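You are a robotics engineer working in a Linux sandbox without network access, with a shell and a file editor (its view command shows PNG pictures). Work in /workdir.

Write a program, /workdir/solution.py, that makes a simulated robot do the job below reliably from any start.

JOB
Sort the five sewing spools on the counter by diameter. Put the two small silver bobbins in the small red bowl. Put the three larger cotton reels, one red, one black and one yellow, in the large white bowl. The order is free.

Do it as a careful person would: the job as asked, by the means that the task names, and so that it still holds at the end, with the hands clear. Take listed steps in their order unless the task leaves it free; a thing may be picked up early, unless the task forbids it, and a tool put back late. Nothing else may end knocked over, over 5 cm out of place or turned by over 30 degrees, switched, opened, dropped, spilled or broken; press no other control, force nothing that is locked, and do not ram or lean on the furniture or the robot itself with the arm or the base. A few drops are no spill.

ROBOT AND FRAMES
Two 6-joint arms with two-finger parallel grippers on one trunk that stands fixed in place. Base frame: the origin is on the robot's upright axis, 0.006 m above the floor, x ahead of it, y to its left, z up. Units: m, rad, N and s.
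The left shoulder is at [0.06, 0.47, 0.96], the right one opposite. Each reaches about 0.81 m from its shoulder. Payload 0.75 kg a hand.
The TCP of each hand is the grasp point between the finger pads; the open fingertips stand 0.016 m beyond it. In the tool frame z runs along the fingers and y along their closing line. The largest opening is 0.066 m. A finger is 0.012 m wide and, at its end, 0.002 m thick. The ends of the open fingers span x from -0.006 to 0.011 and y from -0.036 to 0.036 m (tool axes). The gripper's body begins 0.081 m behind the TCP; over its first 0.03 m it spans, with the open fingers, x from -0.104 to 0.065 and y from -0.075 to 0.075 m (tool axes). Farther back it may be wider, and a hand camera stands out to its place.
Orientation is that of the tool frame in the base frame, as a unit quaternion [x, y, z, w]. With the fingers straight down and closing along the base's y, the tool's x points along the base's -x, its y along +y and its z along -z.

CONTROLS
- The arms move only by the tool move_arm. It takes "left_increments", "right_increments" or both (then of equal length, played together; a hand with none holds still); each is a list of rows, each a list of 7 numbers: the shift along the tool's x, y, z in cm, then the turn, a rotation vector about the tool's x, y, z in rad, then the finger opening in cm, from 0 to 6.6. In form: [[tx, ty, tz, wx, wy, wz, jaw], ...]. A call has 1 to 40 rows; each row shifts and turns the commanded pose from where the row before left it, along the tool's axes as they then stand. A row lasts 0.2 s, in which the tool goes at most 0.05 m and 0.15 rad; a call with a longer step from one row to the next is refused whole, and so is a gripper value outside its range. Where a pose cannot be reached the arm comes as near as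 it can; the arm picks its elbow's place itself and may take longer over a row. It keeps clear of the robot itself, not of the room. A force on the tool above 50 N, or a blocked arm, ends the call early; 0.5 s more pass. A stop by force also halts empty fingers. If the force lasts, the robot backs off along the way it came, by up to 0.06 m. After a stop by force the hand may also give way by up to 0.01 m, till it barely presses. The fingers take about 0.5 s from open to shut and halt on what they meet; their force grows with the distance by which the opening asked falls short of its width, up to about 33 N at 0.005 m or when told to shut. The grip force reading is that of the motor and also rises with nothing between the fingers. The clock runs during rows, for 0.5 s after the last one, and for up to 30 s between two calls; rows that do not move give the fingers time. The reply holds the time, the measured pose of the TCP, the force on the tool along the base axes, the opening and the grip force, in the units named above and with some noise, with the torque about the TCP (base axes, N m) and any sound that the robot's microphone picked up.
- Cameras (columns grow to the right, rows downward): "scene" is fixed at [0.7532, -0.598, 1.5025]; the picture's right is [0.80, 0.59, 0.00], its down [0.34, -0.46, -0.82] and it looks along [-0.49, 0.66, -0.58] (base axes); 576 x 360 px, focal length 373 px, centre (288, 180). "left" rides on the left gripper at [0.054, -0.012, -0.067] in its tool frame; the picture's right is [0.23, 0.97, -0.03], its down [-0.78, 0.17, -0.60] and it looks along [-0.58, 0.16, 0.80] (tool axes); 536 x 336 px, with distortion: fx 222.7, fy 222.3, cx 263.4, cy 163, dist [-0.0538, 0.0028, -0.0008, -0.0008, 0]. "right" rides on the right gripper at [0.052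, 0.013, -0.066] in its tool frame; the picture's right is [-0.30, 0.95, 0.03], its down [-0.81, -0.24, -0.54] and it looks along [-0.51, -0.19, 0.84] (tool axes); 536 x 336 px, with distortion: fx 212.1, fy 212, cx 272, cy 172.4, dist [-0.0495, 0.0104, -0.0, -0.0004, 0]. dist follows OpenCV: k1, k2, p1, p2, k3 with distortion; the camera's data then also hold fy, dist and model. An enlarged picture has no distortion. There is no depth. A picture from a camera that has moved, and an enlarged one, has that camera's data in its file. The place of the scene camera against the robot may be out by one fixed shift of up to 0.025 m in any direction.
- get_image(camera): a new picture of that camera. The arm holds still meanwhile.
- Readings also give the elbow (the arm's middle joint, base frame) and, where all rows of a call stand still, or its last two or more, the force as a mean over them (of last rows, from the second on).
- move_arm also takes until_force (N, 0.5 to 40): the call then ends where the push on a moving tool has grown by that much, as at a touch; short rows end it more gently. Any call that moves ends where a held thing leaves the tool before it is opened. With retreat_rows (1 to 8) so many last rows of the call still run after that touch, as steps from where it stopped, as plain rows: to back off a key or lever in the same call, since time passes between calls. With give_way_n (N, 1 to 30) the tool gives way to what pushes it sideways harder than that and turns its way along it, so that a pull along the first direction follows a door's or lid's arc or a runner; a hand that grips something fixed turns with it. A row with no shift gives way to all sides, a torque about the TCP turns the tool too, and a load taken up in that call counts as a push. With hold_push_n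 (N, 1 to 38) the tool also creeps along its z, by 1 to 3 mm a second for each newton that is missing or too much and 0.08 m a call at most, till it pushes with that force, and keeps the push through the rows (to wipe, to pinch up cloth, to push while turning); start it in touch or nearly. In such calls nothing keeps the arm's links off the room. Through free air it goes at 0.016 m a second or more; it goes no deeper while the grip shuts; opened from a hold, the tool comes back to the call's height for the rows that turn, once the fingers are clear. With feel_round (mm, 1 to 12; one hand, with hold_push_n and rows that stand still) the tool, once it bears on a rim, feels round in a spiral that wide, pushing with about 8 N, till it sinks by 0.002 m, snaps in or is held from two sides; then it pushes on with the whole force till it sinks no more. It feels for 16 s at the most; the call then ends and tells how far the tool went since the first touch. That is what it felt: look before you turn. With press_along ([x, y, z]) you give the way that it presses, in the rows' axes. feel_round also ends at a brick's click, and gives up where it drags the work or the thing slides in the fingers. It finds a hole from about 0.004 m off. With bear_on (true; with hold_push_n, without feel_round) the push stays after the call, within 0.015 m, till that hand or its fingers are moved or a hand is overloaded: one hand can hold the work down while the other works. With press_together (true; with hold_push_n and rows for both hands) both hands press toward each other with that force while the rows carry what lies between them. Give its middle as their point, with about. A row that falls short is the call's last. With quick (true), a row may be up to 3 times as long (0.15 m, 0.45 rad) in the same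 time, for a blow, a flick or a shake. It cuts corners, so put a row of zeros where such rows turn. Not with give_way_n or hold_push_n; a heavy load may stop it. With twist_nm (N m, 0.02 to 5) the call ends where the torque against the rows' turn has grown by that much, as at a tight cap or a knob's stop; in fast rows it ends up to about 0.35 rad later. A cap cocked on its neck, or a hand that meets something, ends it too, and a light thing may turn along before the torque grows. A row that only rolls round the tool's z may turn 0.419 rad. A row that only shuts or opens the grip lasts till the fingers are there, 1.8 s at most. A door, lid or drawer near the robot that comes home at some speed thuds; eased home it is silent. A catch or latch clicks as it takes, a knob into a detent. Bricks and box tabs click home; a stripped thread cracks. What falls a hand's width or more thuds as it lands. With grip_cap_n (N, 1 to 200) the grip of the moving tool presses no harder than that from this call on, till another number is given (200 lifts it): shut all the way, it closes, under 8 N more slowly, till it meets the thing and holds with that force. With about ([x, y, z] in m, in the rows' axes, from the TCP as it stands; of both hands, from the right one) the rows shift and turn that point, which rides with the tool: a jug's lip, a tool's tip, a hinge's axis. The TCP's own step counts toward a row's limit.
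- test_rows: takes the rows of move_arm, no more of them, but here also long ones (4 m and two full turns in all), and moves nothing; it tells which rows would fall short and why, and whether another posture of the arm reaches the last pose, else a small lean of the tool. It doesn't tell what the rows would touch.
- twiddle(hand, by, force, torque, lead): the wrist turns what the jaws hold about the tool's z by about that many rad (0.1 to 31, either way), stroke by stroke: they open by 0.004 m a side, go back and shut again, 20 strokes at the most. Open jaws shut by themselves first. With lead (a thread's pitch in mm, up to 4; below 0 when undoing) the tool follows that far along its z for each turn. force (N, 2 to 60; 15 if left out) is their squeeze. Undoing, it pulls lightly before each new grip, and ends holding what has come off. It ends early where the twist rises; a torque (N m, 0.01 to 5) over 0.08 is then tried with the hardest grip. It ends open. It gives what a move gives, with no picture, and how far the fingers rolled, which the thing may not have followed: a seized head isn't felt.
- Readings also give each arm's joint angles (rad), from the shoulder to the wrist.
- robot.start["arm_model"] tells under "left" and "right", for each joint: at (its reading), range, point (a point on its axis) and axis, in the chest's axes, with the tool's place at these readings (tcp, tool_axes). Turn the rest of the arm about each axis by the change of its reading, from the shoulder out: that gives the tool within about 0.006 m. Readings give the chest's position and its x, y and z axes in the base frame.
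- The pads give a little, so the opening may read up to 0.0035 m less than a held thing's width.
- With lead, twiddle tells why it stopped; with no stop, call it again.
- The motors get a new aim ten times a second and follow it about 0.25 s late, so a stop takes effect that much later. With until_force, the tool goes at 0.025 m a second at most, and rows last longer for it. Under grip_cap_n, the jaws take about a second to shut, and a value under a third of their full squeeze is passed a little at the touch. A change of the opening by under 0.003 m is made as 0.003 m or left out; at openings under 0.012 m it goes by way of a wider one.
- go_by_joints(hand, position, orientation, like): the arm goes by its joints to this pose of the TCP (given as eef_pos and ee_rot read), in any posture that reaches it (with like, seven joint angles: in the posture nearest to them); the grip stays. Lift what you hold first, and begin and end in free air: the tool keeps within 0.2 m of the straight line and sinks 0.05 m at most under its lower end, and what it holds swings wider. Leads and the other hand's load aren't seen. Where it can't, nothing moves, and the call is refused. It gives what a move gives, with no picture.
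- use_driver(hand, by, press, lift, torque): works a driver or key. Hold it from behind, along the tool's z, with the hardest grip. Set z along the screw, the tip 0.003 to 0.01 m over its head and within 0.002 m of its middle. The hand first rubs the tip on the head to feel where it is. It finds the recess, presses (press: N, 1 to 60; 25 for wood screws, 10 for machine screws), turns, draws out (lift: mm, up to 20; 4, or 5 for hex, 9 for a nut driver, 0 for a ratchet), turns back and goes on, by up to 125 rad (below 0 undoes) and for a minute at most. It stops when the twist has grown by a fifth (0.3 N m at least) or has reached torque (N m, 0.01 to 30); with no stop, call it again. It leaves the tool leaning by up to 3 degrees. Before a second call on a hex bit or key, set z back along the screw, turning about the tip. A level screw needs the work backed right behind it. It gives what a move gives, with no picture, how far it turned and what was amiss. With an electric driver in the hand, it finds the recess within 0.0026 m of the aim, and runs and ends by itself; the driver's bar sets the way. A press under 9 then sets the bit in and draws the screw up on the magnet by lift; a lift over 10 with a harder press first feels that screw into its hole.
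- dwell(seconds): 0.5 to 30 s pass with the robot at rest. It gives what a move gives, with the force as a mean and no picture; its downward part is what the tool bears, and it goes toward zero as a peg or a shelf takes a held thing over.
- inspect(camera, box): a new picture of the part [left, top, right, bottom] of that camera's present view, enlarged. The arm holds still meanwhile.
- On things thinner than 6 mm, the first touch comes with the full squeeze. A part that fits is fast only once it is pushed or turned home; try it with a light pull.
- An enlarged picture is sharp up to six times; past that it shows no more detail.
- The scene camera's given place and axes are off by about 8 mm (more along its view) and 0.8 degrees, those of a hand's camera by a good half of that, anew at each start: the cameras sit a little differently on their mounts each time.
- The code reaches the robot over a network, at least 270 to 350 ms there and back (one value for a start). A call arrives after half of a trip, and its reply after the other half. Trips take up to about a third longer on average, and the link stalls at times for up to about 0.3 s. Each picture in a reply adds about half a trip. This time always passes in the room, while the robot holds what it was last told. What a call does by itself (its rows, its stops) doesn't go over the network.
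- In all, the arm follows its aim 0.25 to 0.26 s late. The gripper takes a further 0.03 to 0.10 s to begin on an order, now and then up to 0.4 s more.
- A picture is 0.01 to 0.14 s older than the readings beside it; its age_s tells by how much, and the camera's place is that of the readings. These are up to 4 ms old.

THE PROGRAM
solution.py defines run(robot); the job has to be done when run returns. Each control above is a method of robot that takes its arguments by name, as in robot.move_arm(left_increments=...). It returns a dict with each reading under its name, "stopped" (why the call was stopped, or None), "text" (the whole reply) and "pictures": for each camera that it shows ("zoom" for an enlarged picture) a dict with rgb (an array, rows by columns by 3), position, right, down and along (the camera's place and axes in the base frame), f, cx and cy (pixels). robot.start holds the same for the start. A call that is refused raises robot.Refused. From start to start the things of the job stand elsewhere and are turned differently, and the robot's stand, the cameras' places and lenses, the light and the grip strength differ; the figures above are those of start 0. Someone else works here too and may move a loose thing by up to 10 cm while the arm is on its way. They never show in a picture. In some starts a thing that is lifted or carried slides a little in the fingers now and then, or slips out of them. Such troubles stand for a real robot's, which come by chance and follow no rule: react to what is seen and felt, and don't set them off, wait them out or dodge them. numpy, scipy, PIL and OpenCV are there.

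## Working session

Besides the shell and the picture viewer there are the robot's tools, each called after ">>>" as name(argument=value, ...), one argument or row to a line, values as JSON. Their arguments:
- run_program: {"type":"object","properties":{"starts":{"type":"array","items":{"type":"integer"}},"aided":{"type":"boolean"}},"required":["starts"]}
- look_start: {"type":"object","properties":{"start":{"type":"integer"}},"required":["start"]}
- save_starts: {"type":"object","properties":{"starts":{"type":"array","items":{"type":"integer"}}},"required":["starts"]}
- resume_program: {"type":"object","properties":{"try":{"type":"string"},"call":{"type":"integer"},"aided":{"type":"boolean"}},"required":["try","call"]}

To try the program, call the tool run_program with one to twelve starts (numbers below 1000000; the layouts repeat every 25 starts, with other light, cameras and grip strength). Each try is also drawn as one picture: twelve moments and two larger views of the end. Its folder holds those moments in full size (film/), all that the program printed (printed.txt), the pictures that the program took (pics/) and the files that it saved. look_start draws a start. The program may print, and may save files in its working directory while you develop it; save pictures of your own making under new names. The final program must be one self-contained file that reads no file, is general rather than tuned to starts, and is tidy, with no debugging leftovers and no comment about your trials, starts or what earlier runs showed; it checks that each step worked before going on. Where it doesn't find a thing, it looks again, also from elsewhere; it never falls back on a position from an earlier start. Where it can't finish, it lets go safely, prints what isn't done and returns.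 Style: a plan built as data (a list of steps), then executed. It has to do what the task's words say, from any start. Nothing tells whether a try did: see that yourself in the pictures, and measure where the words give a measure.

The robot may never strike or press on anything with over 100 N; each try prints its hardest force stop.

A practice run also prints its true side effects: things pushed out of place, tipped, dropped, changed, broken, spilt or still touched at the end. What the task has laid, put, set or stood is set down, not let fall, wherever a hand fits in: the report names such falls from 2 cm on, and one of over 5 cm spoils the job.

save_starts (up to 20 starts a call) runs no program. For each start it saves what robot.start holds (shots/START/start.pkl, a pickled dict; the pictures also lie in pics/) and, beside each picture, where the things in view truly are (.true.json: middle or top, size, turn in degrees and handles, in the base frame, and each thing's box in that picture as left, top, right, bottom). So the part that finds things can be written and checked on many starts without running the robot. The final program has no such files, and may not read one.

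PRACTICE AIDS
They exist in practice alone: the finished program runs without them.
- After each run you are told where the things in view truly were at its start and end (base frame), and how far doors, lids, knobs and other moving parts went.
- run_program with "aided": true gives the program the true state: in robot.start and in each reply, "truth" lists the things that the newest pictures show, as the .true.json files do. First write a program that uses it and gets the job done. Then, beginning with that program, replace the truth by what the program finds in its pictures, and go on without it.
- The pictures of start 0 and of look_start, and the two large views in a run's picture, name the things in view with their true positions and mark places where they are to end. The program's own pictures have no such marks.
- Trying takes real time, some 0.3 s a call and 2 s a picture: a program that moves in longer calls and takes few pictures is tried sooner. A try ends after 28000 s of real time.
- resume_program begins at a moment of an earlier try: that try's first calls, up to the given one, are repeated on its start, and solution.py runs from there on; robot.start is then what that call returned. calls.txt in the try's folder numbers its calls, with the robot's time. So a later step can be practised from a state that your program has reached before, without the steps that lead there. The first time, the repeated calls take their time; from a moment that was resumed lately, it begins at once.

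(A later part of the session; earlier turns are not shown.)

>>> run_program(
  starts=[29,1,2,12,21,7],
  aided=true,
)

```text
start 29: the program ran to its end; ended at 661 s after 294 calls; force stops 0; side effects: none; picture: runs/012_start29/film.png
truly, at the start (base frame, m): bobbin middle [0.443, -0.234, 0.926], turned -9.0 degrees; dip bowl middle [0.485, -0.401, 0.94], turned 108.0 degrees; bobbin middle [0.458, -0.12, 0.926], turned 101.0 degrees; cotton reel middle [0.68, -0.158, 0.944], turned 97.0 degrees; cereal bowl middle [0.548, 0.035, 0.949], turned 91.0 degrees; cotton reel middle [0.533, -0.117, 0.944], turned 53.0 degrees; cotton reel middle [0.603, -0.219, 0.944], turned -43.0 degrees
truly, at the end (base frame, m): bobbin middle [0.443, -0.234, 0.926], turned -9.0 degrees; dip bowl middle [0.485, -0.401, 0.94], turned 108.0 degrees; bobbin middle [0.458, -0.12, 0.926], turned 101.0 degrees; cotton reel middle [0.68, -0.158, 0.944], turned 97.0 degrees; cereal bowl middle [0.548, 0.035, 0.949], turned 91.0 degrees; cotton reel middle [0.499, -0.223, 0.944], turned 49.0 degrees; cotton reel middle [0.603, -0.219, 0.944], turned -43.0 degrees; egg middle [0.614, -0.543, 0.956], turned 142.0 degrees; egg middle [0.653, -0.507, 0.956], turned 92.0 degrees; egg middle [0.692, -0.471, 0.956], turned 40.0 degrees; egg tray middle [0.671, -0.528, 0.928], turned -137.0 degrees; egg middle [0.689, -0.548, 0.957], turned -117.0 degrees
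truly, parts that move: baking cabinet top drawer slides from 0 (shut) to 420 (open) mm: 83.8 at the start, 83.8 to 83.8 on the way, 83.8 at the end
Planning anew: the white bowl is not where it was thought to be.
Planning anew: the white bowl is not where it was thought to be.
Planning anew: the white bowl is not where it was thought to be.
Planning anew: the white bowl is not where it was thought to be.
Planning anew: the white bowl is not where it was thought to be.
Planning anew: the white bowl is not where it was thought to be.
Planning anew: the white bowl is not where it was thought to be.
Not done: 3 cotton reel(s) not seen in the white bowl.
Not done: 2 bobbin(s) not seen in the red bowl.
calls 294 clock 661.0 cpu 164

start 1: the program ran to its end; ended at 424 s after 208 calls; force stops 0; side effects: none; picture: runs/012_start1/film.png
truly, at the start (base frame, m): bobbin middle [0.551, -0.069, 0.921], turned -37.0 degrees; dip bowl middle [0.521, -0.24, 0.936], turned 6.0 degrees; bobbin middle [0.424, 0.052, 0.921], turned 21.0 degrees; cotton reel middle [0.502, 0.016, 0.939], turned 179.0 degrees; cereal bowl middle [0.415, 0.289, 0.945], turned 176.0 degrees; cotton reel middle [0.55, -0.026, 0.939], turned -51.0 degrees; cotton reel middle [0.573, 0.118, 0.939], turned -137.0 degrees; milk jug middle [0.627, 0.223, 0.963], turned -130.0 degrees
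truly, at the end (base frame, m): bobbin middle [0.52, -0.241, 0.929], turned -49.0 degrees; dip bowl middle [0.522, -0.24, 0.936], turned 5.0 degrees; bobbin middle [0.534, -0.237, 0.928], turned -9.0 degrees; cotton reel middle [0.438, 0.29, 0.946], turned -107.0 degrees; cereal bowl middle [0.415, 0.289, 0.945], turned 176.0 degrees; cotton reel middle [0.4, 0.305, 0.946], turned -46.0 degrees; cotton reel middle [0.404, 0.27, 0.946], turned -79.0 degrees; single origin pod middle [0.599, 0.37, 0.934], turned -160.0 degrees; mild pod middle [0.623, 0.505, 0.934], turned 80.0 degrees; pod tray middle [0.633, 0.433, 0.921], turned -100.0 degrees; intense pod middle [0.66, 0.452, 0.934], turned -80.0 degrees; single origin pod middle [0.644, 0.361, 0.934], turned 0.0 degrees
truly, parts that move: baking cabinet top drawer slides from 0 (shut) to 420 (open) mm: 42.4 at the start, 42.4 to 42.4 on the way, 42.4 at the end
Planning anew: the white bowl is not where it was thought to be.
Planning anew: a better look has ruled out one bobbin.
calls 208 clock 424.2 cpu 103

start 2: the program ran to its end; ended at 589 s after 304 calls; force stops 0; side effects: none; picture: runs/012_start2/film.png
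truly, at the start (base frame, m): bobbin middle [0.472, -0.137, 0.921], turned 127.0 degrees; dip bowl middle [0.347, -0.136, 0.935], turned 180.0 degrees; bobbin middle [0.467, 0.096, 0.921], turned -81.0 degrees; cotton reel middle [0.339, -0.038, 0.939], turned 38.0 degrees; cereal bowl middle [0.398, 0.271, 0.945], turned 86.0 degrees; cotton reel middle [0.53, 0.033, 0.939], turned -84.0 degrees; cotton reel middle [0.446, -0.033, 0.939], turned 131.0 degrees; batter jug middle [0.602, -0.575, 0.965], turned 117.0 degrees; orange half middle [0.586, -0.063, 0.94], turned 38.0 degrees; coffee mill crank middle [0.606, -0.879, 1.074], turned to -0.0 degrees (shut 0.0, open 360.0); milk jug middle [0.592, 0.278, 0.963], turned -167.0 degrees; hand coffee mill middle [0.609, -0.823, 0.981], turned -93.0 degrees; coffee mill drawer middle [0.599, -0.822, 0.942], slid to -0.0 (shut 0.0, open 0.06); fruit board middle [0.618, -0.038, 0.919], turned 38.0 degrees
truly, at the end (base frame, m): bobbin middle [0.352, -0.13, 0.928], turned 138.0 degrees; dip bowl middle [0.342, -0.141, 0.935], turned 180.0 degrees; bobbin middle [0.337, -0.146, 0.928], turned -114.0 degrees; cotton reel middle [0.422, 0.27, 0.946], turned 86.0 degrees; cereal bowl middle [0.399, 0.272, 0.945], turned 86.0 degrees; cotton reel middle [0.39, 0.284, 0.946], turned -113.0 degrees; cotton reel middle [0.389, 0.254, 0.946], turned -148.0 degrees; egg middle [0.592, -0.384, 0.951], turned 177.0 degrees; batter jug middle [0.602, -0.575, 0.965], turned 117.0 degrees; decaf pod middle [0.614, 0.436, 0.934], turned 167.0 degrees; intense pod middle [0.616, 0.481, 0.934], turned 127.0 degrees; egg middle [0.603, -0.332, 0.951], turned 127.0 degrees; mild pod middle [0.619, 0.527, 0.934], turned 87.0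 degrees; milk jug middle [0.592, 0.278, 0.963], turned -167.0 degrees; pod tray middle [0.638, 0.457, 0.921], turned -93.0 degrees; egg middle [0.615, -0.28, 0.951], turned 76.0 degrees
truly, parts that move: coffee mill crank turns from 0 (shut) to 360 (open) degrees: -0 at the start, -0 to -0 on the way, -0 at the end; coffee mill drawer slides from 0 (shut) to 60 (open) mm: -0 at the start, -0 to -0 on the way, -0 at the end; baking cabinet top drawer slides from 0 (shut) to 420 (open) mm: 0 at the start, 0 to 0 on the way, 0 at the end
Planning anew: the bobbin clings to the right hand.
Planning anew: the bobbin clings to the right hand.
calls 304 clock 589.0 cpu 93

start 12: the program ran to its end; ended at 367 s after 164 calls; force stops 0; side effects: none; picture: runs/012_start12/film.png
truly, at the start (base frame, m): bobbin middle [0.392, 0.144, 0.919], turned -90.0 degrees; dip bowl middle [0.519, -0.015, 0.933], turned 114.0 degrees; bobbin middle [0.519, 0.15, 0.919], turned -25.0 degrees; cotton reel middle [0.395, 0.273, 0.937], turned -129.0 degrees; cereal bowl middle [0.354, 0.407, 0.942], turned -170.0 degrees; cotton reel middle [0.468, 0.089, 0.937], turned 26.0 degrees; cotton reel middle [0.512, 0.081, 0.937], turned -110.0 degrees; milk jug middle [0.599, 0.437, 0.96], turned -163.0 degrees
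truly, at the end (base frame, m): bobbin middle [0.525, -0.024, 0.926], turned -90.0 degrees; dip bowl middle [0.516, -0.015, 0.933], turned 116.0 degrees; bobbin middle [0.524, -0.023, 0.938], turned -35.0 degrees; cotton reel middle [0.373, 0.411, 0.944], turned -84.0 degrees; cereal bowl middle [0.354, 0.406, 0.942], turned -170.0 degrees; cotton reel middle [0.351, 0.386, 0.944], turned 87.0 degrees; cotton reel middle [0.338, 0.42, 0.944], turned -110.0 degrees; milk jug middle [0.599, 0.437, 0.96], turned -163.0 degrees; decaf pod middle [0.584, 0.583, 0.932], turned 174.0 degrees; intense pod middle [0.581, 0.628, 0.932], turned 134.0 degrees; mild pod middle [0.577, 0.674, 0.932], turned 94.0 degrees; pod tray middle [0.605, 0.607, 0.919], turned -86.0 degrees; decaf pod middle [0.63, 0.586, 0.932], turned -26.0 degrees; intense pod middle [0.626, 0.632, 0.932], turned -66.0 degrees; mild pod middle [0.623, 0.678, 0.932], turned -106.0 degrees
truly, parts that move: baking cabinet top drawer slides from 0 (shut) to 420 (open) mm: 0 at the start, 0 to 0 on the way, 0 at the end
Planning anew: the left hand missed the cotton reel.
Planning anew: the cotton reel is not where it was thought to be.
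calls 164 clock 367.0 cpu 115

start 21: the program ran to its end; ended at 317 s after 148 calls; force stops 0; side effects: none; picture: runs/012_start21/film.png
truly, at the start (base frame, m): bobbin middle [0.297, 0.123, 0.926], turned -147.0 degrees; dip bowl middle [0.36, -0.059, 0.94], turned -90.0 degrees; bobbin middle [0.279, 0.171, 0.926], turned -137.0 degrees; cotton reel middle [0.455, 0.213, 0.944], turned -138.0 degrees; cereal bowl middle [0.334, 0.384, 0.949], turned -104.0 degrees; cotton reel middle [0.435, 0.105, 0.944], turned -173.0 degrees; cotton reel middle [0.404, 0.262, 0.944], turned 97.0 degrees; milk jug middle [0.565, 0.347, 0.967], turned -126.0 degrees; single origin pod middle [0.506, 0.571, 0.939], turned -147.0 degrees; orange half middle [0.585, 0.197, 0.945], turned 70.0 degrees; batter jug middle [0.67, -0.404, 0.97], turned 126.0 degrees; orange half middle [0.558, 0.121, 0.945], turned 70.0 degrees; fruit board middle [0.571, 0.159, 0.924], turned 70.0 degrees; decaf pod middle [0.504, 0.617, 0.939], turned 173.0 degrees; single origin pod middle [0.552, 0.573, 0.939], turned 13.0 degrees; egg middle [0.603, -0.208, 0.956], turned 127.0 degrees
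truly, at the end (base frame, m): bobbin middle [0.357, -0.05, 0.933], turned -161.0 degrees; dip bowl middle [0.361, -0.059, 0.94], turned -90.0 degrees; bobbin middle [0.368, -0.069, 0.933], turned -145.0 degrees; cotton reel middle [0.352, 0.391, 0.951], turned -104.0 degrees; cereal bowl middle [0.333, 0.384, 0.949], turned -104.0 degrees; cotton reel middle [0.318, 0.4, 0.951], turned 168.0 degrees; cotton reel middle [0.33, 0.363, 0.951], turned 158.0 degrees; single origin pod middle [0.506, 0.571, 0.939], turned -147.0 degrees; milk jug middle [0.565, 0.347, 0.967], turned -126.0 degrees; pod tray middle [0.526, 0.641, 0.926], turned -87.0 degrees; batter jug middle [0.67, -0.404, 0.97], turned 126.0 degrees; baking cabinet top drawer middle [0.437, 0.489, 0.751], slid to 0.0 (shut 0.0, open 0.42)
truly, parts that move: baking cabinet top drawer slides from 0 (shut) to 420 (open) mm: 0 at the start, 0 to 0 on the way, 0 at the end
Planning anew: the cotton reel is not where it was thought to be.
Planning anew: the cotton reel is not where it was thought to be.
calls 148 clock 316.9 cpu 102

start 7: the program ran to its end; ended at 548 s after 253 calls; force stops 0; side effects: none; picture: runs/012_start7/film.png
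truly, at the start (base frame, m): bobbin middle [0.323, -0.096, 0.906], turned 3.0 degrees; dip bowl middle [0.408, -0.345, 0.921], turned 173.0 degrees; bobbin middle [0.495, 0.027, 0.906], turned -93.0 degrees; cotton reel middle [0.517, -0.086, 0.925], turned -111.0 degrees; cereal bowl middle [0.463, 0.157, 0.93], turned 1.0 degrees; cotton reel middle [0.473, -0.158, 0.925], turned 79.0 degrees; cotton reel middle [0.537, -0.024, 0.925], turned 11.0 degrees; small water jug middle [0.595, -0.232, 0.936], turned 167.0 degrees; mild pod middle [0.633, 0.456, 0.919], turned 87.0 degrees; intense pod middle [0.631, 0.41, 0.919], turned 127.0 degrees; decaf pod middle [0.628, 0.364, 0.919], turned 167.0 degrees; single origin pod middle [0.625, 0.318, 0.919], turned -153.0 degrees; orange half middle [0.654, -0.075, 0.925], turned 70.0 degrees; egg middle [0.555, -0.477, 0.937], turned 129.0 degrees; pod tray middle [0.652, 0.386, 0.906], turned -93.0 degrees; mild pod middle [0.679, 0.453, 0.919], turned -113.0 degrees
truly, at the end (base frame, m): bobbin middle [0.421, -0.336, 0.926], turned -24.0 degrees; dip bowl middle [0.408, -0.345, 0.921], turned 173.0 degrees; bobbin middle [0.413, -0.341, 0.914], turned -154.0 degrees; cotton reel middle [0.451, 0.143, 0.932], turned 15.0 degrees; cereal bowl middle [0.461, 0.158, 0.93], turned 2.0 degrees; cotton reel middle [0.479, 0.156, 0.931], turned 118.0 degrees; cotton reel middle [0.453, 0.175, 0.932], turned -5.0 degrees; egg middle [0.555, -0.477, 0.937], turned 129.0 degrees; egg middle [0.601, -0.45, 0.937], turned 79.0 degrees; egg middle [0.628, -0.498, 0.937], turned -130.0 degrees; egg tray middle [0.614, -0.475, 0.908], turned -150.0 degrees; egg middle [0.648, -0.425, 0.936], turned 27.0 degrees; batter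 jug middle [0.615, -0.647, 0.951], turned 117.0 degrees; single origin pod middle [0.625, 0.318, 0.919], turned -153.0 degrees; egg middle [0.674, -0.472, 0.937], turned 180.0 degrees; pod tray middle [0.652, 0.386, 0.906], turned -93.0 degrees
truly, parts that move: baking cabinet top drawer slides from 0 (shut) to 420 (open) mm: 0 at the start, 0 to 0 on the way, 0 at the end
Planning anew: the white bowl is not where it was thought to be.
Planning anew: a better look has ruled out one bobbin.
calls 253 clock 548.1 cpu 109
```

```bash
cd /workdir; ls; ls dev; ls runs | tail -30; wc -l dev/p*_*.py; cat dev/build.sh
```

```text
dev
pics
runs
shots
solution.py
start0
view
__pycache__
build.sh
camoff.pkl
camshift.pkl
collect.py
common.py
data.py
debug.py
det.pkl
ends.sh
fing.py
fitj.py
fitj2.py
jd.pkl
jd.py
kin.py
lib0.py
mont.py
p1_arm.py
p2_view.py
p3_find.py
p4_hand.py
p5_counter.py
p6_job.py
plot.py
sheet.py
sub.py
t_all.py
t_bowl.py
t_det.py
t_err.py
t_fing.py
t_rel.py
t_show.py
truth.py
vv.py
x_stick.py
007_start14
007_start2
007_start3
007_start39
007_start5
007_start7
007_start8
008_start0
009_start0
009_start15
009_start18
009_start4
009_start9
010_start0
010_start15
010_start18
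010_start4
010_start9
011_start0
011_start10
011_start3
011_start4
011_start5
011_start8
012_start1
012_start12
012_start2
012_start21
012_start29
012_start7
  218 dev/p1_arm.py
  204 dev/p2_view.py
  249 dev/p3_find.py
  318 dev/p4_hand.py
  175 dev/p5_counter.py
  276 dev/p6_job.py
 1440 total
#!/bin/sh
cd /workdir; cat dev/p[1-9]_*.py > solution.py
[ "$1" = final ] || cat dev/debug.py >> solution.py
python3 -m py_compile solution.py; rm -rf __pycache__; wc -l solution.py
```

```bash
cd /workdir; cat dev/p1_arm.py dev/p2_view.py
```

```text
"""Sorts the sewing spools: bobbins into the red bowl, cotton reels into the white bowl."""
from copy import copy
from dataclasses import dataclass, replace
from itertools import product

import cv2
import numpy as np
from scipy import ndimage
from scipy.optimize import least_squares
from scipy.spatial.transform import Rotation

UP = np.array([0.0, 0.0, 1.0])
FULL_OPENING = 0.066
SQUEEZE = 12  # N


class Trouble(Exception):
    """A step did not go as it should."""


def unit(v):
    return v / (np.linalg.norm(v, axis=-1, keepdims=True) + 1e-12)


def apart(a, b):
    """Distance as seen from above."""
    return np.linalg.norm(np.asarray(a)[..., :2] - np.asarray(b)[..., :2], axis=-1)


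def rot_y(a):
    return np.array([[np.cos(a), 0, np.sin(a)], [0, 1, 0], [-np.sin(a), 0, np.cos(a)]])


def rot_z(a):
    return np.array([[np.cos(a), -np.sin(a), 0], [np.sin(a), np.cos(a), 0], [0, 0, 1]])


def turned(vector):
    return Rotation.from_rotvec(vector).as_matrix()


def turn_of(matrix):
    return Rotation.from_matrix(matrix).as_rotvec()


def disc(middle, radius, step):
    """A level grid of points round middle."""
    steps = np.arange(-radius, radius, step)
    grid = np.stack(np.meshgrid(steps, steps, [0.0]), -1).reshape(-1, 3)
    return middle + grid[np.linalg.norm(grid, axis=1) < radius]


def in_batches(function, items):
    return np.concatenate([function(part) for part in np.array_split(items, len(items) // 1500 + 1)])


def brush(radius):
    return cv2.getStructuringElement(cv2.MORPH_ELLIPSE, (2 * round(radius) + 1,) * 2)


# ---------------------------------------------------------------- arms

class Arm:
    """Kinematics and motion of one arm, with the joints' sag and friction made up for."""

    def __init__(self, robot, side):
        self.robot, self.side = robot, side
        model = robot.start["arm_model"][side]
        points = np.array(model["point"] + [model["tcp"]]) + robot.start["chest position"]
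        self.base, self.shoulder = points[0], points[1]
        self.sign = model["axis"][0][2]
        self.upper, self.fore, self.hand = (np.linalg.norm(points[b] - points[a])
                                            for a, b in ((1, 3), (3, 5), (5, 7)))
        self.limits = np.delete(model["range"], 2, axis=0)
        upper = rot_z(-self.sign * model["at"][0]) @ (points[3] - points[1])
        self.crank = np.arctan2(upper[0], upper[2]) - model["at"][1]
        self.read(robot.start)
        self.jaw = FULL_OPENING
        self.skew = np.eye(3)  # the true tool axes in those that are read
        self.aim_anew()

    def aim_anew(self):
        """Reckons the commanded pose from the readings alone."""
        self.lean = np.zeros(6)
        self.aim = self.forward(self.joints - self.lag(self.joints, self.lean))

    def read(self, reply):
        self.joints = np.delete(reply[self.side + "_joint angles"], 2)
        self.position = np.array(reply[self.side + "_eef_pos"])
        self.axes = self.forward(self.joints)[1]
        self.width = reply[self.side + "_width"]

    def links(self, q):
        """Elbow, wrist, TCP and tool axes at these joint angles."""
        waist = rot_z(self.sign * q[0])
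        forearm = waist @ rot_y(q[1] + q[2])
        axes = forearm @ rot_z(self.sign * q[3]) @ rot_y(q[4]) @ rot_z(self.sign * q[5])
        elbow = self.shoulder + self.upper * (waist @ rot_y(q[1] + self.crank))[:, 2]
        wrist = elbow + self.fore * forearm[:, 2]
        return elbow, wrist, wrist + self.hand * axes[:, 2], axes

    def forward(self, q):
        return self.links(q)[2:]

    def inverse(self, position, axes, margin=0.0):
        """Joint angles for a tool pose, or None if it is not reached with this margin (rad)."""
        wrist = position - self.hand * axes[:, 2] - self.shoulder
        cosine = (wrist @ wrist - self.upper ** 2 - self.fore ** 2) / (2 * self.upper * self.fore)
        if abs(cosine) > np.cos(0.12 + 2 * margin):
            return None
        bend, bearing = np.arccos(cosine), np.arctan2(wrist[1], wrist[0])
        pitch = (np.arctan2(np.hypot(*wrist[:2]), wrist[2])
                 - np.arctan2(self.fore * np.sin(bend), self.upper + self.fore * cosine))
        m = (rot_z(bearing) @ rot_y(pitch + bend)).T @ axes
        q = np.array([self.sign * bearing, pitch - self.crank, bend + self.crank,
                      self.sign * np.arctan2(m[1, 2], m[0, 2]), np.arccos(np.clip(m[2, 2], -1, 1)),
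                      self.sign * np.arctan2(m[2, 1], -m[2, 0])])
        room = np.minimum(q - self.limits[:, 0], self.limits[:, 1] - q).min()
        return q if room > 0.03 + margin / 2 and q[4] > 0.15 else None

    @property
    def pose(self):
        return self.position, self.axes @ self.skew

    def posture(self, position, axes, margin=0.0):
        """As inverse, for true tool axes."""
        return self.inverse(position, axes @ self.skew.T, margin)

    def bearing(self, point):
        return np.arctan2(point[1] - self.shoulder[1], point[0] - self.shoulder[0])

    def tool_axes(self, point, tilt, swing=0.0):
        """Fingers leaning outward by tilt, swung about the vertical; the closing line stays level."""
        return rot_z(self.bearing(point) + swing) @ rot_y(np.pi - tilt)

    def lag(self, q, lean):
        """How far the joints rest from their command; lean is the way that each last moved."""
        lever = self.upper * np.sin(q[1] + self.crank) + self.fore / 2 * np.sin(q[1] + q[2])
        sag = np.array([0, 0.057 * lever, 0.007, 0, 0.002, 0])
        friction = np.array([0.002, 0.010 + 0.029 * lever, 0.007, 0.0016, 0.0028, 0.0028])
        return sag - lean * friction

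    def line(self, start, end, step):
        """Joint angles along a straight line between two poses, or None if it leaves the reach."""
        turn = turn_of(end[1] @ start[1].T)
        count = int(max(np.linalg.norm(end[0] - start[0]) / step, np.linalg.norm(turn) / 0.09)) + 1
        path = [self.posture(start[0] + s * (end[0] - start[0]), turned(s * turn) @ start[1])
                for s in np.arange(1, count + 1) / count]
        return None if any(q is None for q in path) else path

    def sweep(self, start, end, step):
        """Joint angles along an even change from one posture to another."""
        poses = [self.forward(q) for q in np.linspace(start, end, 9)]
        count = int(8 * max(max(np.linalg.norm(b[0] - a[0]) / step,
                                np.linalg.norm(turn_of(b[1] @ a[1].T)) / 0.09)
                            for a, b in zip(poses, poses[1:]))) + 1
        return list(np.linspace(start, end, count + 1)[1:])

    def move(self, position, axes, step=0.025, free=True):
        """Goes to a pose: straight where the joints can follow that, else by the joints."""
        end = self.posture(position, axes)
        if end is None:
            raise Trouble(f"the {self.side} arm does not reach there")
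        path = self.line(self.pose, (position, axes), step)
        if path is None or np.abs(np.diff([self.joints] + path, axis=0)).max() > 0.3:
            path = self.sweep(self.joints, end, step)
        self.follow(path, free)

    def settle(self, position, axes, within=0.002):
        """Goes slowly to a pose near the work, and takes up what it falls short by."""
        self.move(position, axes, 0.008, free=False)
        miss = position - self.position
        if np.linalg.norm(miss) > within:
            self.move(position + np.clip(miss, -0.003, 0.003), axes, 0.008, free=False)

    def follow(self, path, free=True):
        """Plays a path of joint angles; in free air, what is left over corrects the known aim."""
        rows, last = [], self.joints
        for q in path:
            lean = np.where(np.abs(q - last) > 0.001, np.sign(q - last), self.lean)
            if lean[1] != self.lean[1]:
                rows += self.rows_to(last - self.lag(last, 0.6 * lean))
            rows += self.rows_to(q - self.lag(q, lean))
            last, self.lean = q, lean
        self.play(rows + [self.still()])
        if free:
            position, axes = self.forward(last)
            self.aim = (self.aim[0] + 0.7 * np.clip(self.position - position, -0.02, 0.02),
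                        turned(0.4 * turn_of(self.axes @ axes.T)) @ self.aim[1])

    def rows_to(self, q):
        (start, start_axes), (end, end_axes) = self.aim, self.forward(q)
        turn = turn_of(start_axes.T @ end_axes)
        count = int(max(np.linalg.norm(end - start) / 0.048, np.linalg.norm(turn) / 0.145)) + 1
        self.aim = (end, end_axes)
        return [[*(100 * (start_axes @ turned(turn * i / count)).T @ (end - start) / count),
                 *(turn / count), 100 * self.jaw] for i in range(count)]

    def still(self):
        return [0, 0, 0, 0, 0, 0, 100 * self.jaw]

    def play(self, rows, **options):
        for first in range(0, len(rows), 40):
            part = np.round(rows[first:first + 40], 6).tolist()
            reply = self.robot.move_arm(**{self.side + "_increments": part}, **options)
            self.read(reply)
            if reply["stopped"]:
                self.aim_anew()
                raise Trouble(f"the {self.side} arm stopped: {reply['stopped']}")

    def grip(self, opening):
        """Moves the fingers and waits till they are there or have come to a halt."""
        self.jaw = float(np.clip(opening, 0, FULL_OPENING))
        for rows in (3, 1, 1, 2):
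            before = self.width
            self.play([self.still()] * rows, grip_cap_n=SQUEEZE)
            if abs(self.width - self.jaw) < 0.0015 or (rows < 3 and abs(self.width - before) < 0.0005):
                break


# ---------------------------------------------------------------- pictures

class View:
    """A picture with the camera that took it."""

    def __init__(self, picture):
        self.rgb = np.asarray(picture["rgb"], np.float32)
        self.eye = np.array(picture["position"], float)
        self.axes = np.column_stack([picture[name] for name in ("right", "down", "along")])
        self.focal = np.array([picture["f"], picture.get("fy", picture["f"])])
        self.centre = np.array([picture["cx"], picture["cy"]]) - 0.5
        self.distortion = np.array(picture.get("dist", np.zeros(5)), float)
        self.size = np.array(self.rgb.shape[1::-1])
        self.unhidden = np.ones(self.rgb.shape[:2], np.float32)
        self.tone = np.log(self.rgb + 0.5 * np.median(self.rgb) + 5)
        self.edge_maps = {}
        self.grey = self.calm = self.bare = None
        self.crowded = False  # spools stand so close here that only their tops can be relied on

    def project(self, points):
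        local = (points - self.eye) @ self.axes
        flat = local[..., :2] / np.maximum(local[..., 2:], 1e-3)
        if self.distortion.any():
            k1, k2, p1, p2, k3 = self.distortion
            r2 = np.minimum((flat ** 2).sum(-1, keepdims=True), 4.0)
            skew = np.clip(2 * flat @ [[p2], [p1]], -0.1, 0.1)
            flat = flat * (1 + r2 * (k1 + r2 * (k2 + r2 * k3)) + skew) + r2 * [p2, p1]
        return flat * self.focal + self.centre

    def project_edges(self, points, tangents):
        """Pixels and unit normals of edges in space."""
        pixels = self.project(points)
        return pixels, unit(self.project(points + 1e-4 * tangents) - pixels)[..., ::-1] * [-1, 1]

    @staticmethod
    def sample(image, pixels):
        """The image's values at these pixels; 0 outside it."""
        flat = np.clip(pixels, -1e4, 1e4).astype(np.float32).reshape(-1, 2)
        padded = np.resize(flat, (len(flat) // 1024 + 1, 1024, 2))
        values = cv2.remap(image, padded, None, cv2.INTER_LINEAR).reshape(-1, *image.shape[2:])
        return values[:len(flat)].reshape(pixels.shape[:-1] + image.shape[2:])

    def colour(self, points):
        return self.sample(self.rgb, self.project(points)) + 1

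    def sees(self, points):
        return self.sample(self.unhidden, self.project(points)) > 0.99

    def is_bare(self, points):
        """Whether bare counter shows behind these points."""
        return self.sample(self.bare, self.project(points)) > 0.5

    def scale(self, points):
        """Pixels to a metre at these points."""
        return self.focal[0] / np.maximum((points - self.eye) @ self.axes[:, 2], 0.03)

    def edge_map(self, blur):
        """Each pixel's edge direction (as a doubled angle), of length near 1 on a clear edge."""
        blur = round(blur * 2) / 2
        if blur not in self.edge_maps:
            tone = cv2.GaussianBlur(self.tone, (0, 0), 0.8)
            gx, gy = (cv2.Scharr(tone, -1, *way, scale=1 / 32) for way in ((1, 0), (0, 1)))
            xx, yy, xy = (cv2.GaussianBlur(a.mean(2), (0, 0), max(blur, 0.5))
                          for a in (gx * gx, gy * gy, gx * gy))
            floor = 4 * np.percentile(xx + yy, 40) + 1e-6
            self.edge_maps[blur] = np.dstack([xx - yy, 2 * xy]) / (xx + yy + floor)[..., None]
        return self.edge_maps[blur]

    def agreement(self, points, tangents, blur):
        """From -1 to 1 for each point: whether the picture has an edge there that runs this way."""
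        pixels, normals = self.project_edges(points, tangents)
        found, nx, ny = self.sample(self.edge_map(blur), pixels), normals[..., 0], normals[..., 1]
        return found[..., 0] * (nx * nx - ny * ny) + found[..., 1] * 2 * nx * ny

    def without(self, bodies):
        """This view, with what lies behind the bodies (each a set of points) marked as not seen."""
        view = copy(self)
        view.unhidden = self.unhidden.copy()
        for points in bodies:
            points = points[(points - self.eye) @ self.axes[:, 2] > 0.005]
            if len(points):
                hull = cv2.convexHull(np.clip(self.project(points), -2e4, 2e4).astype(np.int32))
                cv2.fillConvexPoly(view.unhidden, hull, 0)
                cv2.polylines(view.unhidden, [hull], True, 0, int(0.002 * self.scale(points[0])) + 1)
        return view

    def find_counter(self, middle, things=()):
        """Takes the commonest colour between the things here as the counter's, and marks where it lies bare."""
        grid = disc(middle, 0.2, 0.006)
        pixels = self.project(grid)[self.without(thing.hull() for thing in things).sees(grid)]
        if len(pixels) < 20:
            pixels = np.argwhere(self.unhidden[::8, ::8])[:, ::-1] * 8.0
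        smooth = np.log(cv2.GaussianBlur(self.rgb, (0, 0), 1.2) + 1)
        colours = self.sample(smooth, pixels)
        near = np.linalg.norm(colours[::len(colours) // 150 + 1, None] - colours, axis=-1) < 0.25
        self.grey = np.exp(np.median(colours[near[near.sum(1).argmax()]], 0))
        smooth -= np.log(self.grey)
        light = smooth.mean(2)
        slope = np.hypot(*np.gradient(light))
        calm = ((np.ptp(smooth, axis=2) < 0.2) & (np.abs(light + 0.1) < 0.6) & (self.unhidden > 0)
                & (slope < 0.008 + 4 * np.percentile(self.sample(slope, pixels), 35)))
        self.calm = calm.astype(np.float32)
        opened = cv2.morphologyEx(self.calm, cv2.MORPH_OPEN, brush(min(0.009 * self.scale(middle), 20)))
        labels = ndimage.label(opened)[0]
        votes = np.bincount(labels[tuple(pixels.astype(int).T[::-1])], minlength=labels.max() + 1)
        votes[0] = 0
        self.bare = (votes > 0.25 * votes.max())[labels].astype(np.float32)
        return self

    def shed(self):
        """Keeps only the camera and where the counter lies bare."""
        self.rgb = self.tone = self.edge_maps = self.calm = self.unhidden = None

    def box_around(self, points):
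        """The part of the picture that holds these points, in the picture's own proportions."""
        pixels = self.project(points)
        low, high = pixels.min(0), pixels.max(0)
        half = self.size / 2 * np.clip(((high - low) / self.size).max(), 1 / 6, 0.9)
        middle = np.clip((low + high) / 2, half, self.size - half)
        return [int(v) for v in (*(middle - half), *(middle + half))]

    def tiles(self, middle, extent, pixel):
        """Overlapping boxes round middle, nearest first, each enlarged till a pixel spans so many metres."""
        points = disc(middle, extent, 0.03)
        pixels = np.clip(self.project(points), 0, self.size)
        size = self.size * np.clip(self.scale(middle) * pixel, 1 / 6, 0.9)
        low = np.minimum(pixels.min(0), self.size - size)
        high = np.maximum(pixels.max(0) - size, low)
        counts = np.ceil((high - low) / (0.85 * size)).astype(int) + 1
        corners = sorted(np.array(list(product(*map(np.linspace, low, high, counts)))),
                         key=lambda corner: apart(corner + size / 2, self.project(middle)))
        return [[int(v) for v in (*corner, *(corner + size))] for corner in corners]


def fit_edges(view, outline, spread, reach):
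    """Draws outline(x) -> (points, tangents, shown) onto the edges near it, from x = 0 on.

    spread says how far each part of x may be expected to go, reach how far the edges may lie (pixels).
    Gives x, its deviations and the share of the outline that lies on an edge."""
    x, spread = np.zeros(len(spread)), np.asarray(spread)
    tone = cv2.GaussianBlur(view.tone, (0, 0), 0.7)
    for span in (reach, max(reach / 2, 2.0), max(reach / 3, 1.5)):
        points, tangents, shown = outline(x * spread)
        shown = shown & view.sees(points)
        pixels, normals = view.project_edges(points, tangents)
        steps = np.arange(-span - 1, span + 1.01, 0.125)
        profile = view.sample(tone, pixels[:, None] + steps[:, None] * normals[:, None])
        contrast = np.linalg.norm(profile[:, 12:] - profile[:, :-12], axis=-1)
        contrast = ndimage.gaussian_filter1d(contrast, 3) * np.exp(-0.5 * (steps[6:-6] / (span + 1)) ** 2)
        edges = pixels + steps[6:-6][contrast.argmax(1), None] * normals

        def misses(x):
            miss = ((view.project(outline(x * spread)[0]) - edges) * normals).sum(1)[shown] / 0.6
            return np.r_[np.sign(miss) * np.sqrt(np.log1p(miss ** 2)), x]

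        fit = least_squares(misses, x, method="lm", max_nfev=60)
        x = fit.x
    doubt = np.linalg.norm(np.linalg.pinv(fit.jac), axis=1) * spread
    return x * spread, doubt, (np.abs(fit.fun[:-len(x)]) < 1.15).sum() / max(shown.sum(), 1)


# ---------------------------------------------------------------- the hand and its camera

PAD_X, TIP_Z = 0.0027, 0.016
CUBE = np.array(list(product((-1, 1), repeat=3)))
FINGER_RIM = np.array([[12.4, 13.2, -8], [7.6, 2.3, 16], [7.6, 0, 16], [-2.1, 0, 16], [-12.6, 3, -12]]) / 1000


def finger_edges(width):
    """The outline of the open fingertips as the hand's camera sees it, in the tool frame."""
    points, tangents = [], []
    for side, (first, count) in product((1, -1), ((0, 10), (2, 4), (3, 10))):
        a, b = (FINGER_RIM[first:first + 2] + [0, width / 2, 0]) * [1, side, 1]
        points += list(np.linspace(a, b, count + 2)[1:-1])
        tangents += [side * unit(b - a)] * count
    return np.array(points), np.array(tangents)


def camera_shift(view, position, axes, width):
    """Where the camera truly sits against its given place (tool frame), and how well that fits."""
    points, tangents = finger_edges(width)

    def outline(shift):
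        return position + (points - shift[..., None, :]) @ axes.T, tangents @ axes.T, np.ones(len(points), bool)

    def contrast(shifts):
        pixels, normals = view.project_edges(*outline(shifts)[:2])
        rise = view.sample(tone, pixels + step * normals) - view.sample(tone, pixels - step * normals)
        return np.clip(rise, -0.15, 0.15).mean(1)

    tone, step = view.tone.mean(2), 0.0008 * view.scale(position)
    guesses = np.array(list(product(np.linspace(-0.018, 0.018, 31), repeat=3)))
    rough = guesses[in_batches(contrast, guesses).argmax()]
    fine, _, share = fit_edges(view, lambda x: outline(rough + x), [0.003] * 3, 1.5 * step)
    return rough + fine, share


def finger_corners(width, side):
    """The corners of one finger's hull in the tool frame."""
    sections = ((TIP_Z, 0.005, 0.0025), (-0.040, 0.017, 0.029), (-0.062, 0.021, 0.032))
    return np.array([[PAD_X + x * half, side * (width / 2 + y * thick), z]
                     for z, half, thick in sections for x, y in product((-1, 1), (0, 1))])
```

```bash
cd /workdir; cat dev/p3_find.py
```

```text
# ---------------------------------------------------------------- finding things

@dataclass(frozen=True)
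class Kind:
    name: str
    radius: float
    height: float
    count: int
    inside: tuple = ()  # a bowl's inner (radius, height), from its middle out


BOBBIN = Kind("bobbin", 0.01025, 0.0117, 2)
REEL = Kind("cotton reel", 0.0147, 0.048, 3)
RED_BOWL = Kind("red bowl", 0.042, 0.041, 1,
                ((0, 0.007), (0.024, 0.007), (0.029, 0.013), (0.034, 0.023), (0.038, 0.041)))
WHITE_BOWL = Kind("white bowl", 0.0715, 0.059, 1,
                  ((0, 0.007), (0.037, 0.007), (0.047, 0.016), (0.058, 0.030), (0.068, 0.059)))
BOWL_FOR = {REEL: WHITE_BOWL, BOBBIN: RED_BOWL}
THREAD_RADIUS, HUB_RADIUS = 0.0133, 0.0028
LINING_RADIUS = 0.0383  # where the red bowl's pale inside meets its red rim
WHITE_BOWL_WALL = np.array([(0.0715, 0.057), (0.068, 0.043), (0.062, 0.028), (0.052, 0.014), (0.036, 0.002)])
LYING = [rot_z(a)[:, 0] for a in np.radians(np.arange(0, 180, 10))]


@dataclass(eq=False)
class Thing:
    kind: Kind
    centre: np.ndarray
    axis: np.ndarray
    score: float = 0.0
    doubt: np.ndarray = None  # deviations of the fit: across, across and along the sight, then three turns
    measured: bool = False  # whether a hand's camera has seen it from close by

    @property
    def upright(self):
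        return abs(self.axis[2]) > 0.7

    @property
    def half_height(self):
        return self.kind.height / 2 if self.upright else self.kind.radius

    @property
    def top(self):
        return self.centre + self.half_height * UP

    def hull(self, margin=0.0):
        """Points round both ends and the middle."""
        solid = Solid(self.centre, self.axis, self.centre + [0.3, 0.5, 0.8])
        heights = np.repeat([-1, 0, 1], 12) * (self.kind.height / 2 + margin)
        return solid.at(self.kind.radius + margin, heights, np.arange(36) * 30)[0]

    def __str__(self):
        return self.kind.name


class Solid:
    """Points of round things at one or many centres; angle 0 and the upper end both face the camera."""

    def __init__(self, centres, axis, eye):
        self.centres = centres[..., None, :]
        sight = eye - self.centres
        self.axis = axis * np.where(sight @ axis[:, None] < 0, -1, 1) if abs(axis[2]) < 0.7 else axis
        self.rise = (sight * self.axis).sum(-1)
        across = sight - self.rise[..., None] * self.axis + 1e-7
        self.run = np.linalg.norm(across, axis=-1)
        self.front = unit(across)
        self.side = np.cross(self.axis, self.front)

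    def at(self, radius, height, degrees):
        """Points, and the ring's tangents there; heights count from the middle."""
        angle, radius, height = (np.asarray(a, float)[..., None] for a in (np.radians(degrees), radius, height))
        spoke = np.cos(angle) * self.front + np.sin(angle) * self.side
        tangent = np.cos(angle) * self.side - np.sin(angle) * self.front
        return self.centres + radius * spoke + height * self.axis, tangent

    def reach(self, radius, height, degrees, level):
        """How far from the axis a point seems to lie, seen against the plane at this level."""
        share = (level - height) / np.maximum(self.rise - height, 1e-3)
        return radius * (1 - share) + share * self.run * np.cos(np.radians(degrees))


def outline_of(view, kind, centres, axis):
    """Points and tangents of the edges that a thing shows, and which of them are in sight."""
    solid, top, parts = Solid(centres, axis, view.eye), kind.height / 2, []
    ring = np.arange(0, 360, 7.5 if kind.inside else 15)
    if kind is RED_BOWL:
        parts.append((*solid.at(LINING_RADIUS, top - 0.001, ring), True))
    elif kind is WHITE_BOWL:
        radii, heights = (WHITE_BOWL_WALL - [0, top]).T
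        outermost = np.argmax([solid.reach(r, h, ring, top) for r, h in zip(radii, heights)], 0)
        parts.append((*solid.at(radii[outermost], heights[outermost], ring), True))
    else:
        flange = 0.002 if kind is REEL else 0.0006
        parts.append((*solid.at(kind.radius, top - flange * (np.cos(np.radians(ring)) > 0), ring), True))
        arc = np.linspace(-60, 60, 7) if abs(axis[2]) > 0.7 else np.linspace(-75, 75, 11)
        parts.append((*solid.at(kind.radius, -top, arc),
                      solid.reach(kind.radius, -top, arc, top) > kind.radius + 0.002))
    if kind is REEL:
        heights = np.tile(np.linspace(-0.8, 0.5, 6) * top, 2)
        angles = np.degrees(np.arccos(np.minimum(THREAD_RADIUS / solid.run, 1))) * np.repeat([-1, 1], 6)
        points = solid.at(THREAD_RADIUS, heights, angles)[0]
        parts.append((points, 0 * points + solid.axis, solid.reach(0, heights, 0, top) > 0.008))
    if view.crowded and abs(axis[2]) > 0.7:
        parts[1:] = [(points, tangents, False) for points, tangents, _ in parts[1:]]
    points, tangents = (np.concatenate([part[i] for part in parts], -2) for i in (0, 1))
    return points, tangents, np.concatenate([np.broadcast_to(s, p.shape[:-1]) for p, _, s in parts], -1)


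def ramp(value, low, high):
    return np.clip((value - low) / (high - low), 0, 1)


def hues(colours):
    """From 0 to 1, how red, yellow and black these colours are; 1, 1, 1 is the counter's colour."""
    r, g, b = np.moveaxis(np.log(colours), -1, 0)
    return {"black": ramp(colours.max(-1), 1.3, 0.6) * ramp(np.ptp([r, g, b], axis=0), 0.45, 0.3),
            "red": ramp(r - g, 0.15, 0.35) * ramp((g - b) / (np.abs(r - g) + 0.05), 0.9, 0.55),
            "yellow": ramp(g - b, 0.2, 0.4) * ramp((r - g) / (np.abs(g - b) + 0.05), 0.6, 0.45)}


def likeness(view, kind, centres, axis):
    """From 0 to 1, how well the colours about these centres suit the kind."""
    solid, top, ring = Solid(centres, axis, view.eye), kind.height / 2, np.arange(0, 360, 45)
    upright, steep = abs(axis[2]) > 0.7, ((solid.rise - top) / solid.run)[..., 0]

    def shade(radius, height, degrees=ring):
        return view.colour(solid.at(radius, height, degrees)[0]) / view.grey

    def mean_seen(values, radius, height):
        seen = view.sees(solid.at(radius, height, ring)[0])
        return (values * seen).sum(-1) / np.maximum(seen.sum(-1), 1)

    face = np.log(shade(0.62 * kind.radius, top))
    light, tint = (mean_seen(a, 0.62 * kind.radius, top) for a in (face.mean(-1), np.ptp(face, axis=-1)))
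    plain = ramp(tint, 0.85, 0.6) if kind.inside else ramp(tint, 0.6, 0.4)
    if kind is WHITE_BOWL:
        inner, outer = (np.log(shade(share * kind.radius, top)).mean(-1) for share in (0.88, 1.25))
        return plain * ramp(mean_seen(ramp(inner - outer, 0, 0.15), 1.25 * kind.radius, top), 0.2, 0.5)
    if kind is RED_BOWL:
        rim = np.max([hues(shade(r, top - 0.001))["red"] for r in (0.038, 0.040, 0.042)], 0)
        return plain * ramp(mean_seen(rim - hues(np.exp(face))["red"] / 2, 0.04, top), 0.1, 0.4)
    hub = np.log(shade([0] + [0.001] * 4, top, [0, 0, 90, 180, 270])).mean(-1).min(-1) - light
    even = ramp(mean_seen(np.abs(face.mean(-1) - light[..., None]), 0.62 * kind.radius, top), 0.15, 0.06)
    if kind is BOBBIN:
        around = centres[..., None, :] + 0.026 * np.array([rot_z(a)[:, 0] for a in np.radians(ring)])
        seen = view.sees(around)
        bare = (view.sample(view.calm, view.project(around)) * seen).sum(-1) / np.maximum(seen.sum(-1), 1)
        top_face = even * ramp(hub, -0.22, -0.1) * ramp(light, -1, -0.7) * ramp(steep, 0.3, 0.4)
        return plain * ramp(bare + view.crowded, 0.1, 0.35) * (top_face if upright else 1)
    body = shade(THREAD_RADIUS, np.repeat([-0.6, -0.2, 0.2], 3) * top, [-35, 0, 35] * 3)
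    thread = ramp(np.max([share.mean(-1) for share in hues(body).values()], 0), 0.1, 0.4)
    if upright:
        from_above = plain * even * ramp(hub, -0.08, -0.22) * ramp(light, -0.15, 0.1) * ramp(steep, 0.15, 0.25)
        from_beside = thread * ramp(steep, 0.35, 0.25) * (solid.run[..., 0] < 0.18)
        return np.maximum(from_above, from_beside)
    ends = [np.max([shade(kind.radius, end * (top - inset), [-30, 0, 30]).min(-1).mean(-1)
                    for inset in (-0.001, 0.001, 0.003)], 0) for end in (-1, 1)]
    return thread * ramp(np.min(ends, 0) / body.min(-1).mean(-1), 1.1, 1.35)


def hub_match(view, centre, axis):
    """From 0 to 1, how well a face seen from above shows a reel's one round hole, and no print."""
    solid = Solid(centre, axis, view.eye)
    if abs(axis[2]) < 0.7 or solid.rise[0] - REEL.height / 2 < 0.3 * solid.run[0]:
        return 1.0
    radii = np.linspace(0, 0.75 * REEL.radius, 200)
    light = view.colour(solid.at(radii, REEL.height / 2, 137.5 * np.arange(200))[0]).mean(1)
    blur = 0.0007 + 1.2 / view.scale(centre)
    ideal = ramp(radii, HUB_RADIUS - blur, HUB_RADIUS + blur)
    return ramp(unit(light - light.mean()) @ unit(ideal - ideal.mean()), 0.55, 0.8)


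def support(view, kind, centres, axis, blur):
    """How much of the outline the picture bears out; what is out of sight counts a little against it."""
    points, tangents, shown = outline_of(view, kind, centres, axis)
    seen, unseen_weight = shown & view.sees(points), 0.12 if kind.inside else 0.4
    return ((view.agreement(points, tangents, blur) * seen).sum(-1)
            / (seen.sum(-1) + unseen_weight * (shown & ~seen).sum(-1)))


def refine(view, kind, centre, axis, tip=0.07):
    """Fits a thing's outline to the picture; its known size gives its distance."""
    sight = centre - view.eye
    sideways = unit(np.cross(sight, view.axes[:, 1]))
    frame = np.column_stack([sideways, unit(np.cross(sight, sideways)), unit(sight)])

    def pose(x):
        return centre + frame @ x[:3], turned(x[3:]) @ axis

    size = kind.radius * view.scale(centre)
    spread = [kind.radius / 3] * 2 + [min(0.06 * np.linalg.norm(sight), 0.015), tip, tip, 0.2]
    x, doubt, _ = fit_edges(view, lambda x: outline_of(view, kind, *pose(x)), spread,
                            max(2.0, (0.08 if kind.inside else 0.16) * size))
    score = support(view, kind, *pose(x), max(0.5, 0.02 * size)) * likeness(view, kind, *pose(x))
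    if kind is REEL:
        score *= hub_match(view, *pose(x))
    return Thing(kind, *pose(x), float(score), doubt)


def find(view, kind, middle, extent, axes=(UP,), least=0.6):
    """The things of a kind that rest within extent of middle and at about its level. Best first."""
    grid = disc(middle, extent, kind.radius / (12 if kind.inside else 6))
    grid = grid[(view.sees(grid + kind.height / 2 * UP) | bool(kind.inside)) & (view.scale(grid) * kind.radius > 5)]
    grid = grid[np.abs(view.project(grid) / view.size - 0.5).max(1) < 0.8]
    if len(axes) > 1 and not view.crowded:
        grid = grid[~view.is_bare(grid + kind.radius * UP)]
    if len(grid) == 0:
        return []
    blur = float(np.clip(0.07 * kind.radius * np.median(view.scale(grid)), 0.5, 4))
    guesses = []
    for axis in axes:
        centres = grid + UP * Thing(kind, middle, axis).half_height
        looks = in_batches(lambda part: likeness(view, kind, part, axis), centres)
        centres, looks = centres[looks > 0.3], looks[looks > 0.3]
        if len(centres):
            scores = in_batches(lambda part: support(view, kind, part, axis, blur), centres) * (0.5 + looks / 2)
            guesses += [(scores[i], centres[i], axis) for i in np.flatnonzero(scores > 0.25)]
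    tried, found = [], []
    for _, centre, axis in sorted(guesses, key=lambda guess: -guess[0]):
        if len(tried) < 4 + 2 * kind.count and all(apart(centre, other) > 0.5 * kind.radius for other in tried):
            tried.append(centre)
            found.append(refine(view, kind, centre, axis))
    return distinct([thing for thing in found if thing.score >= least
                     and abs(thing.centre[2] - thing.half_height - middle[2]) < 0.03 + 2 * thing.doubt[2]])


def distinct(things):
    """The best of those that stand in each other's place."""
    kept = []
    for thing in sorted(things, key=lambda thing: -thing.score):
        if all(apart(thing.centre, other.centre) > 1.4 * thing.kind.radius for other in kept):
            kept.append(thing)
    return kept


def find_spools(view, middle, extent, lying=(), least=0.6):
    """The reels and bobbins in a picture; the kinds named in lying are sought on their sides too."""
    spools = []
    for kind in (REEL, BOBBIN):
        found = find(view, kind, middle, extent, least=max(least, 0.62) if kind is REEL else least)
        if kind in lying:
            fallen = find(view, kind, middle, extent, LYING, least)
            found = distinct(found + [thing for thing in fallen if all(
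                other.score < 0.7 or apart(thing.centre, other.centre) > 2 * kind.radius for other in found)])
        view = view.without(thing.hull() for thing in found)
        spools += found
    return spools
```

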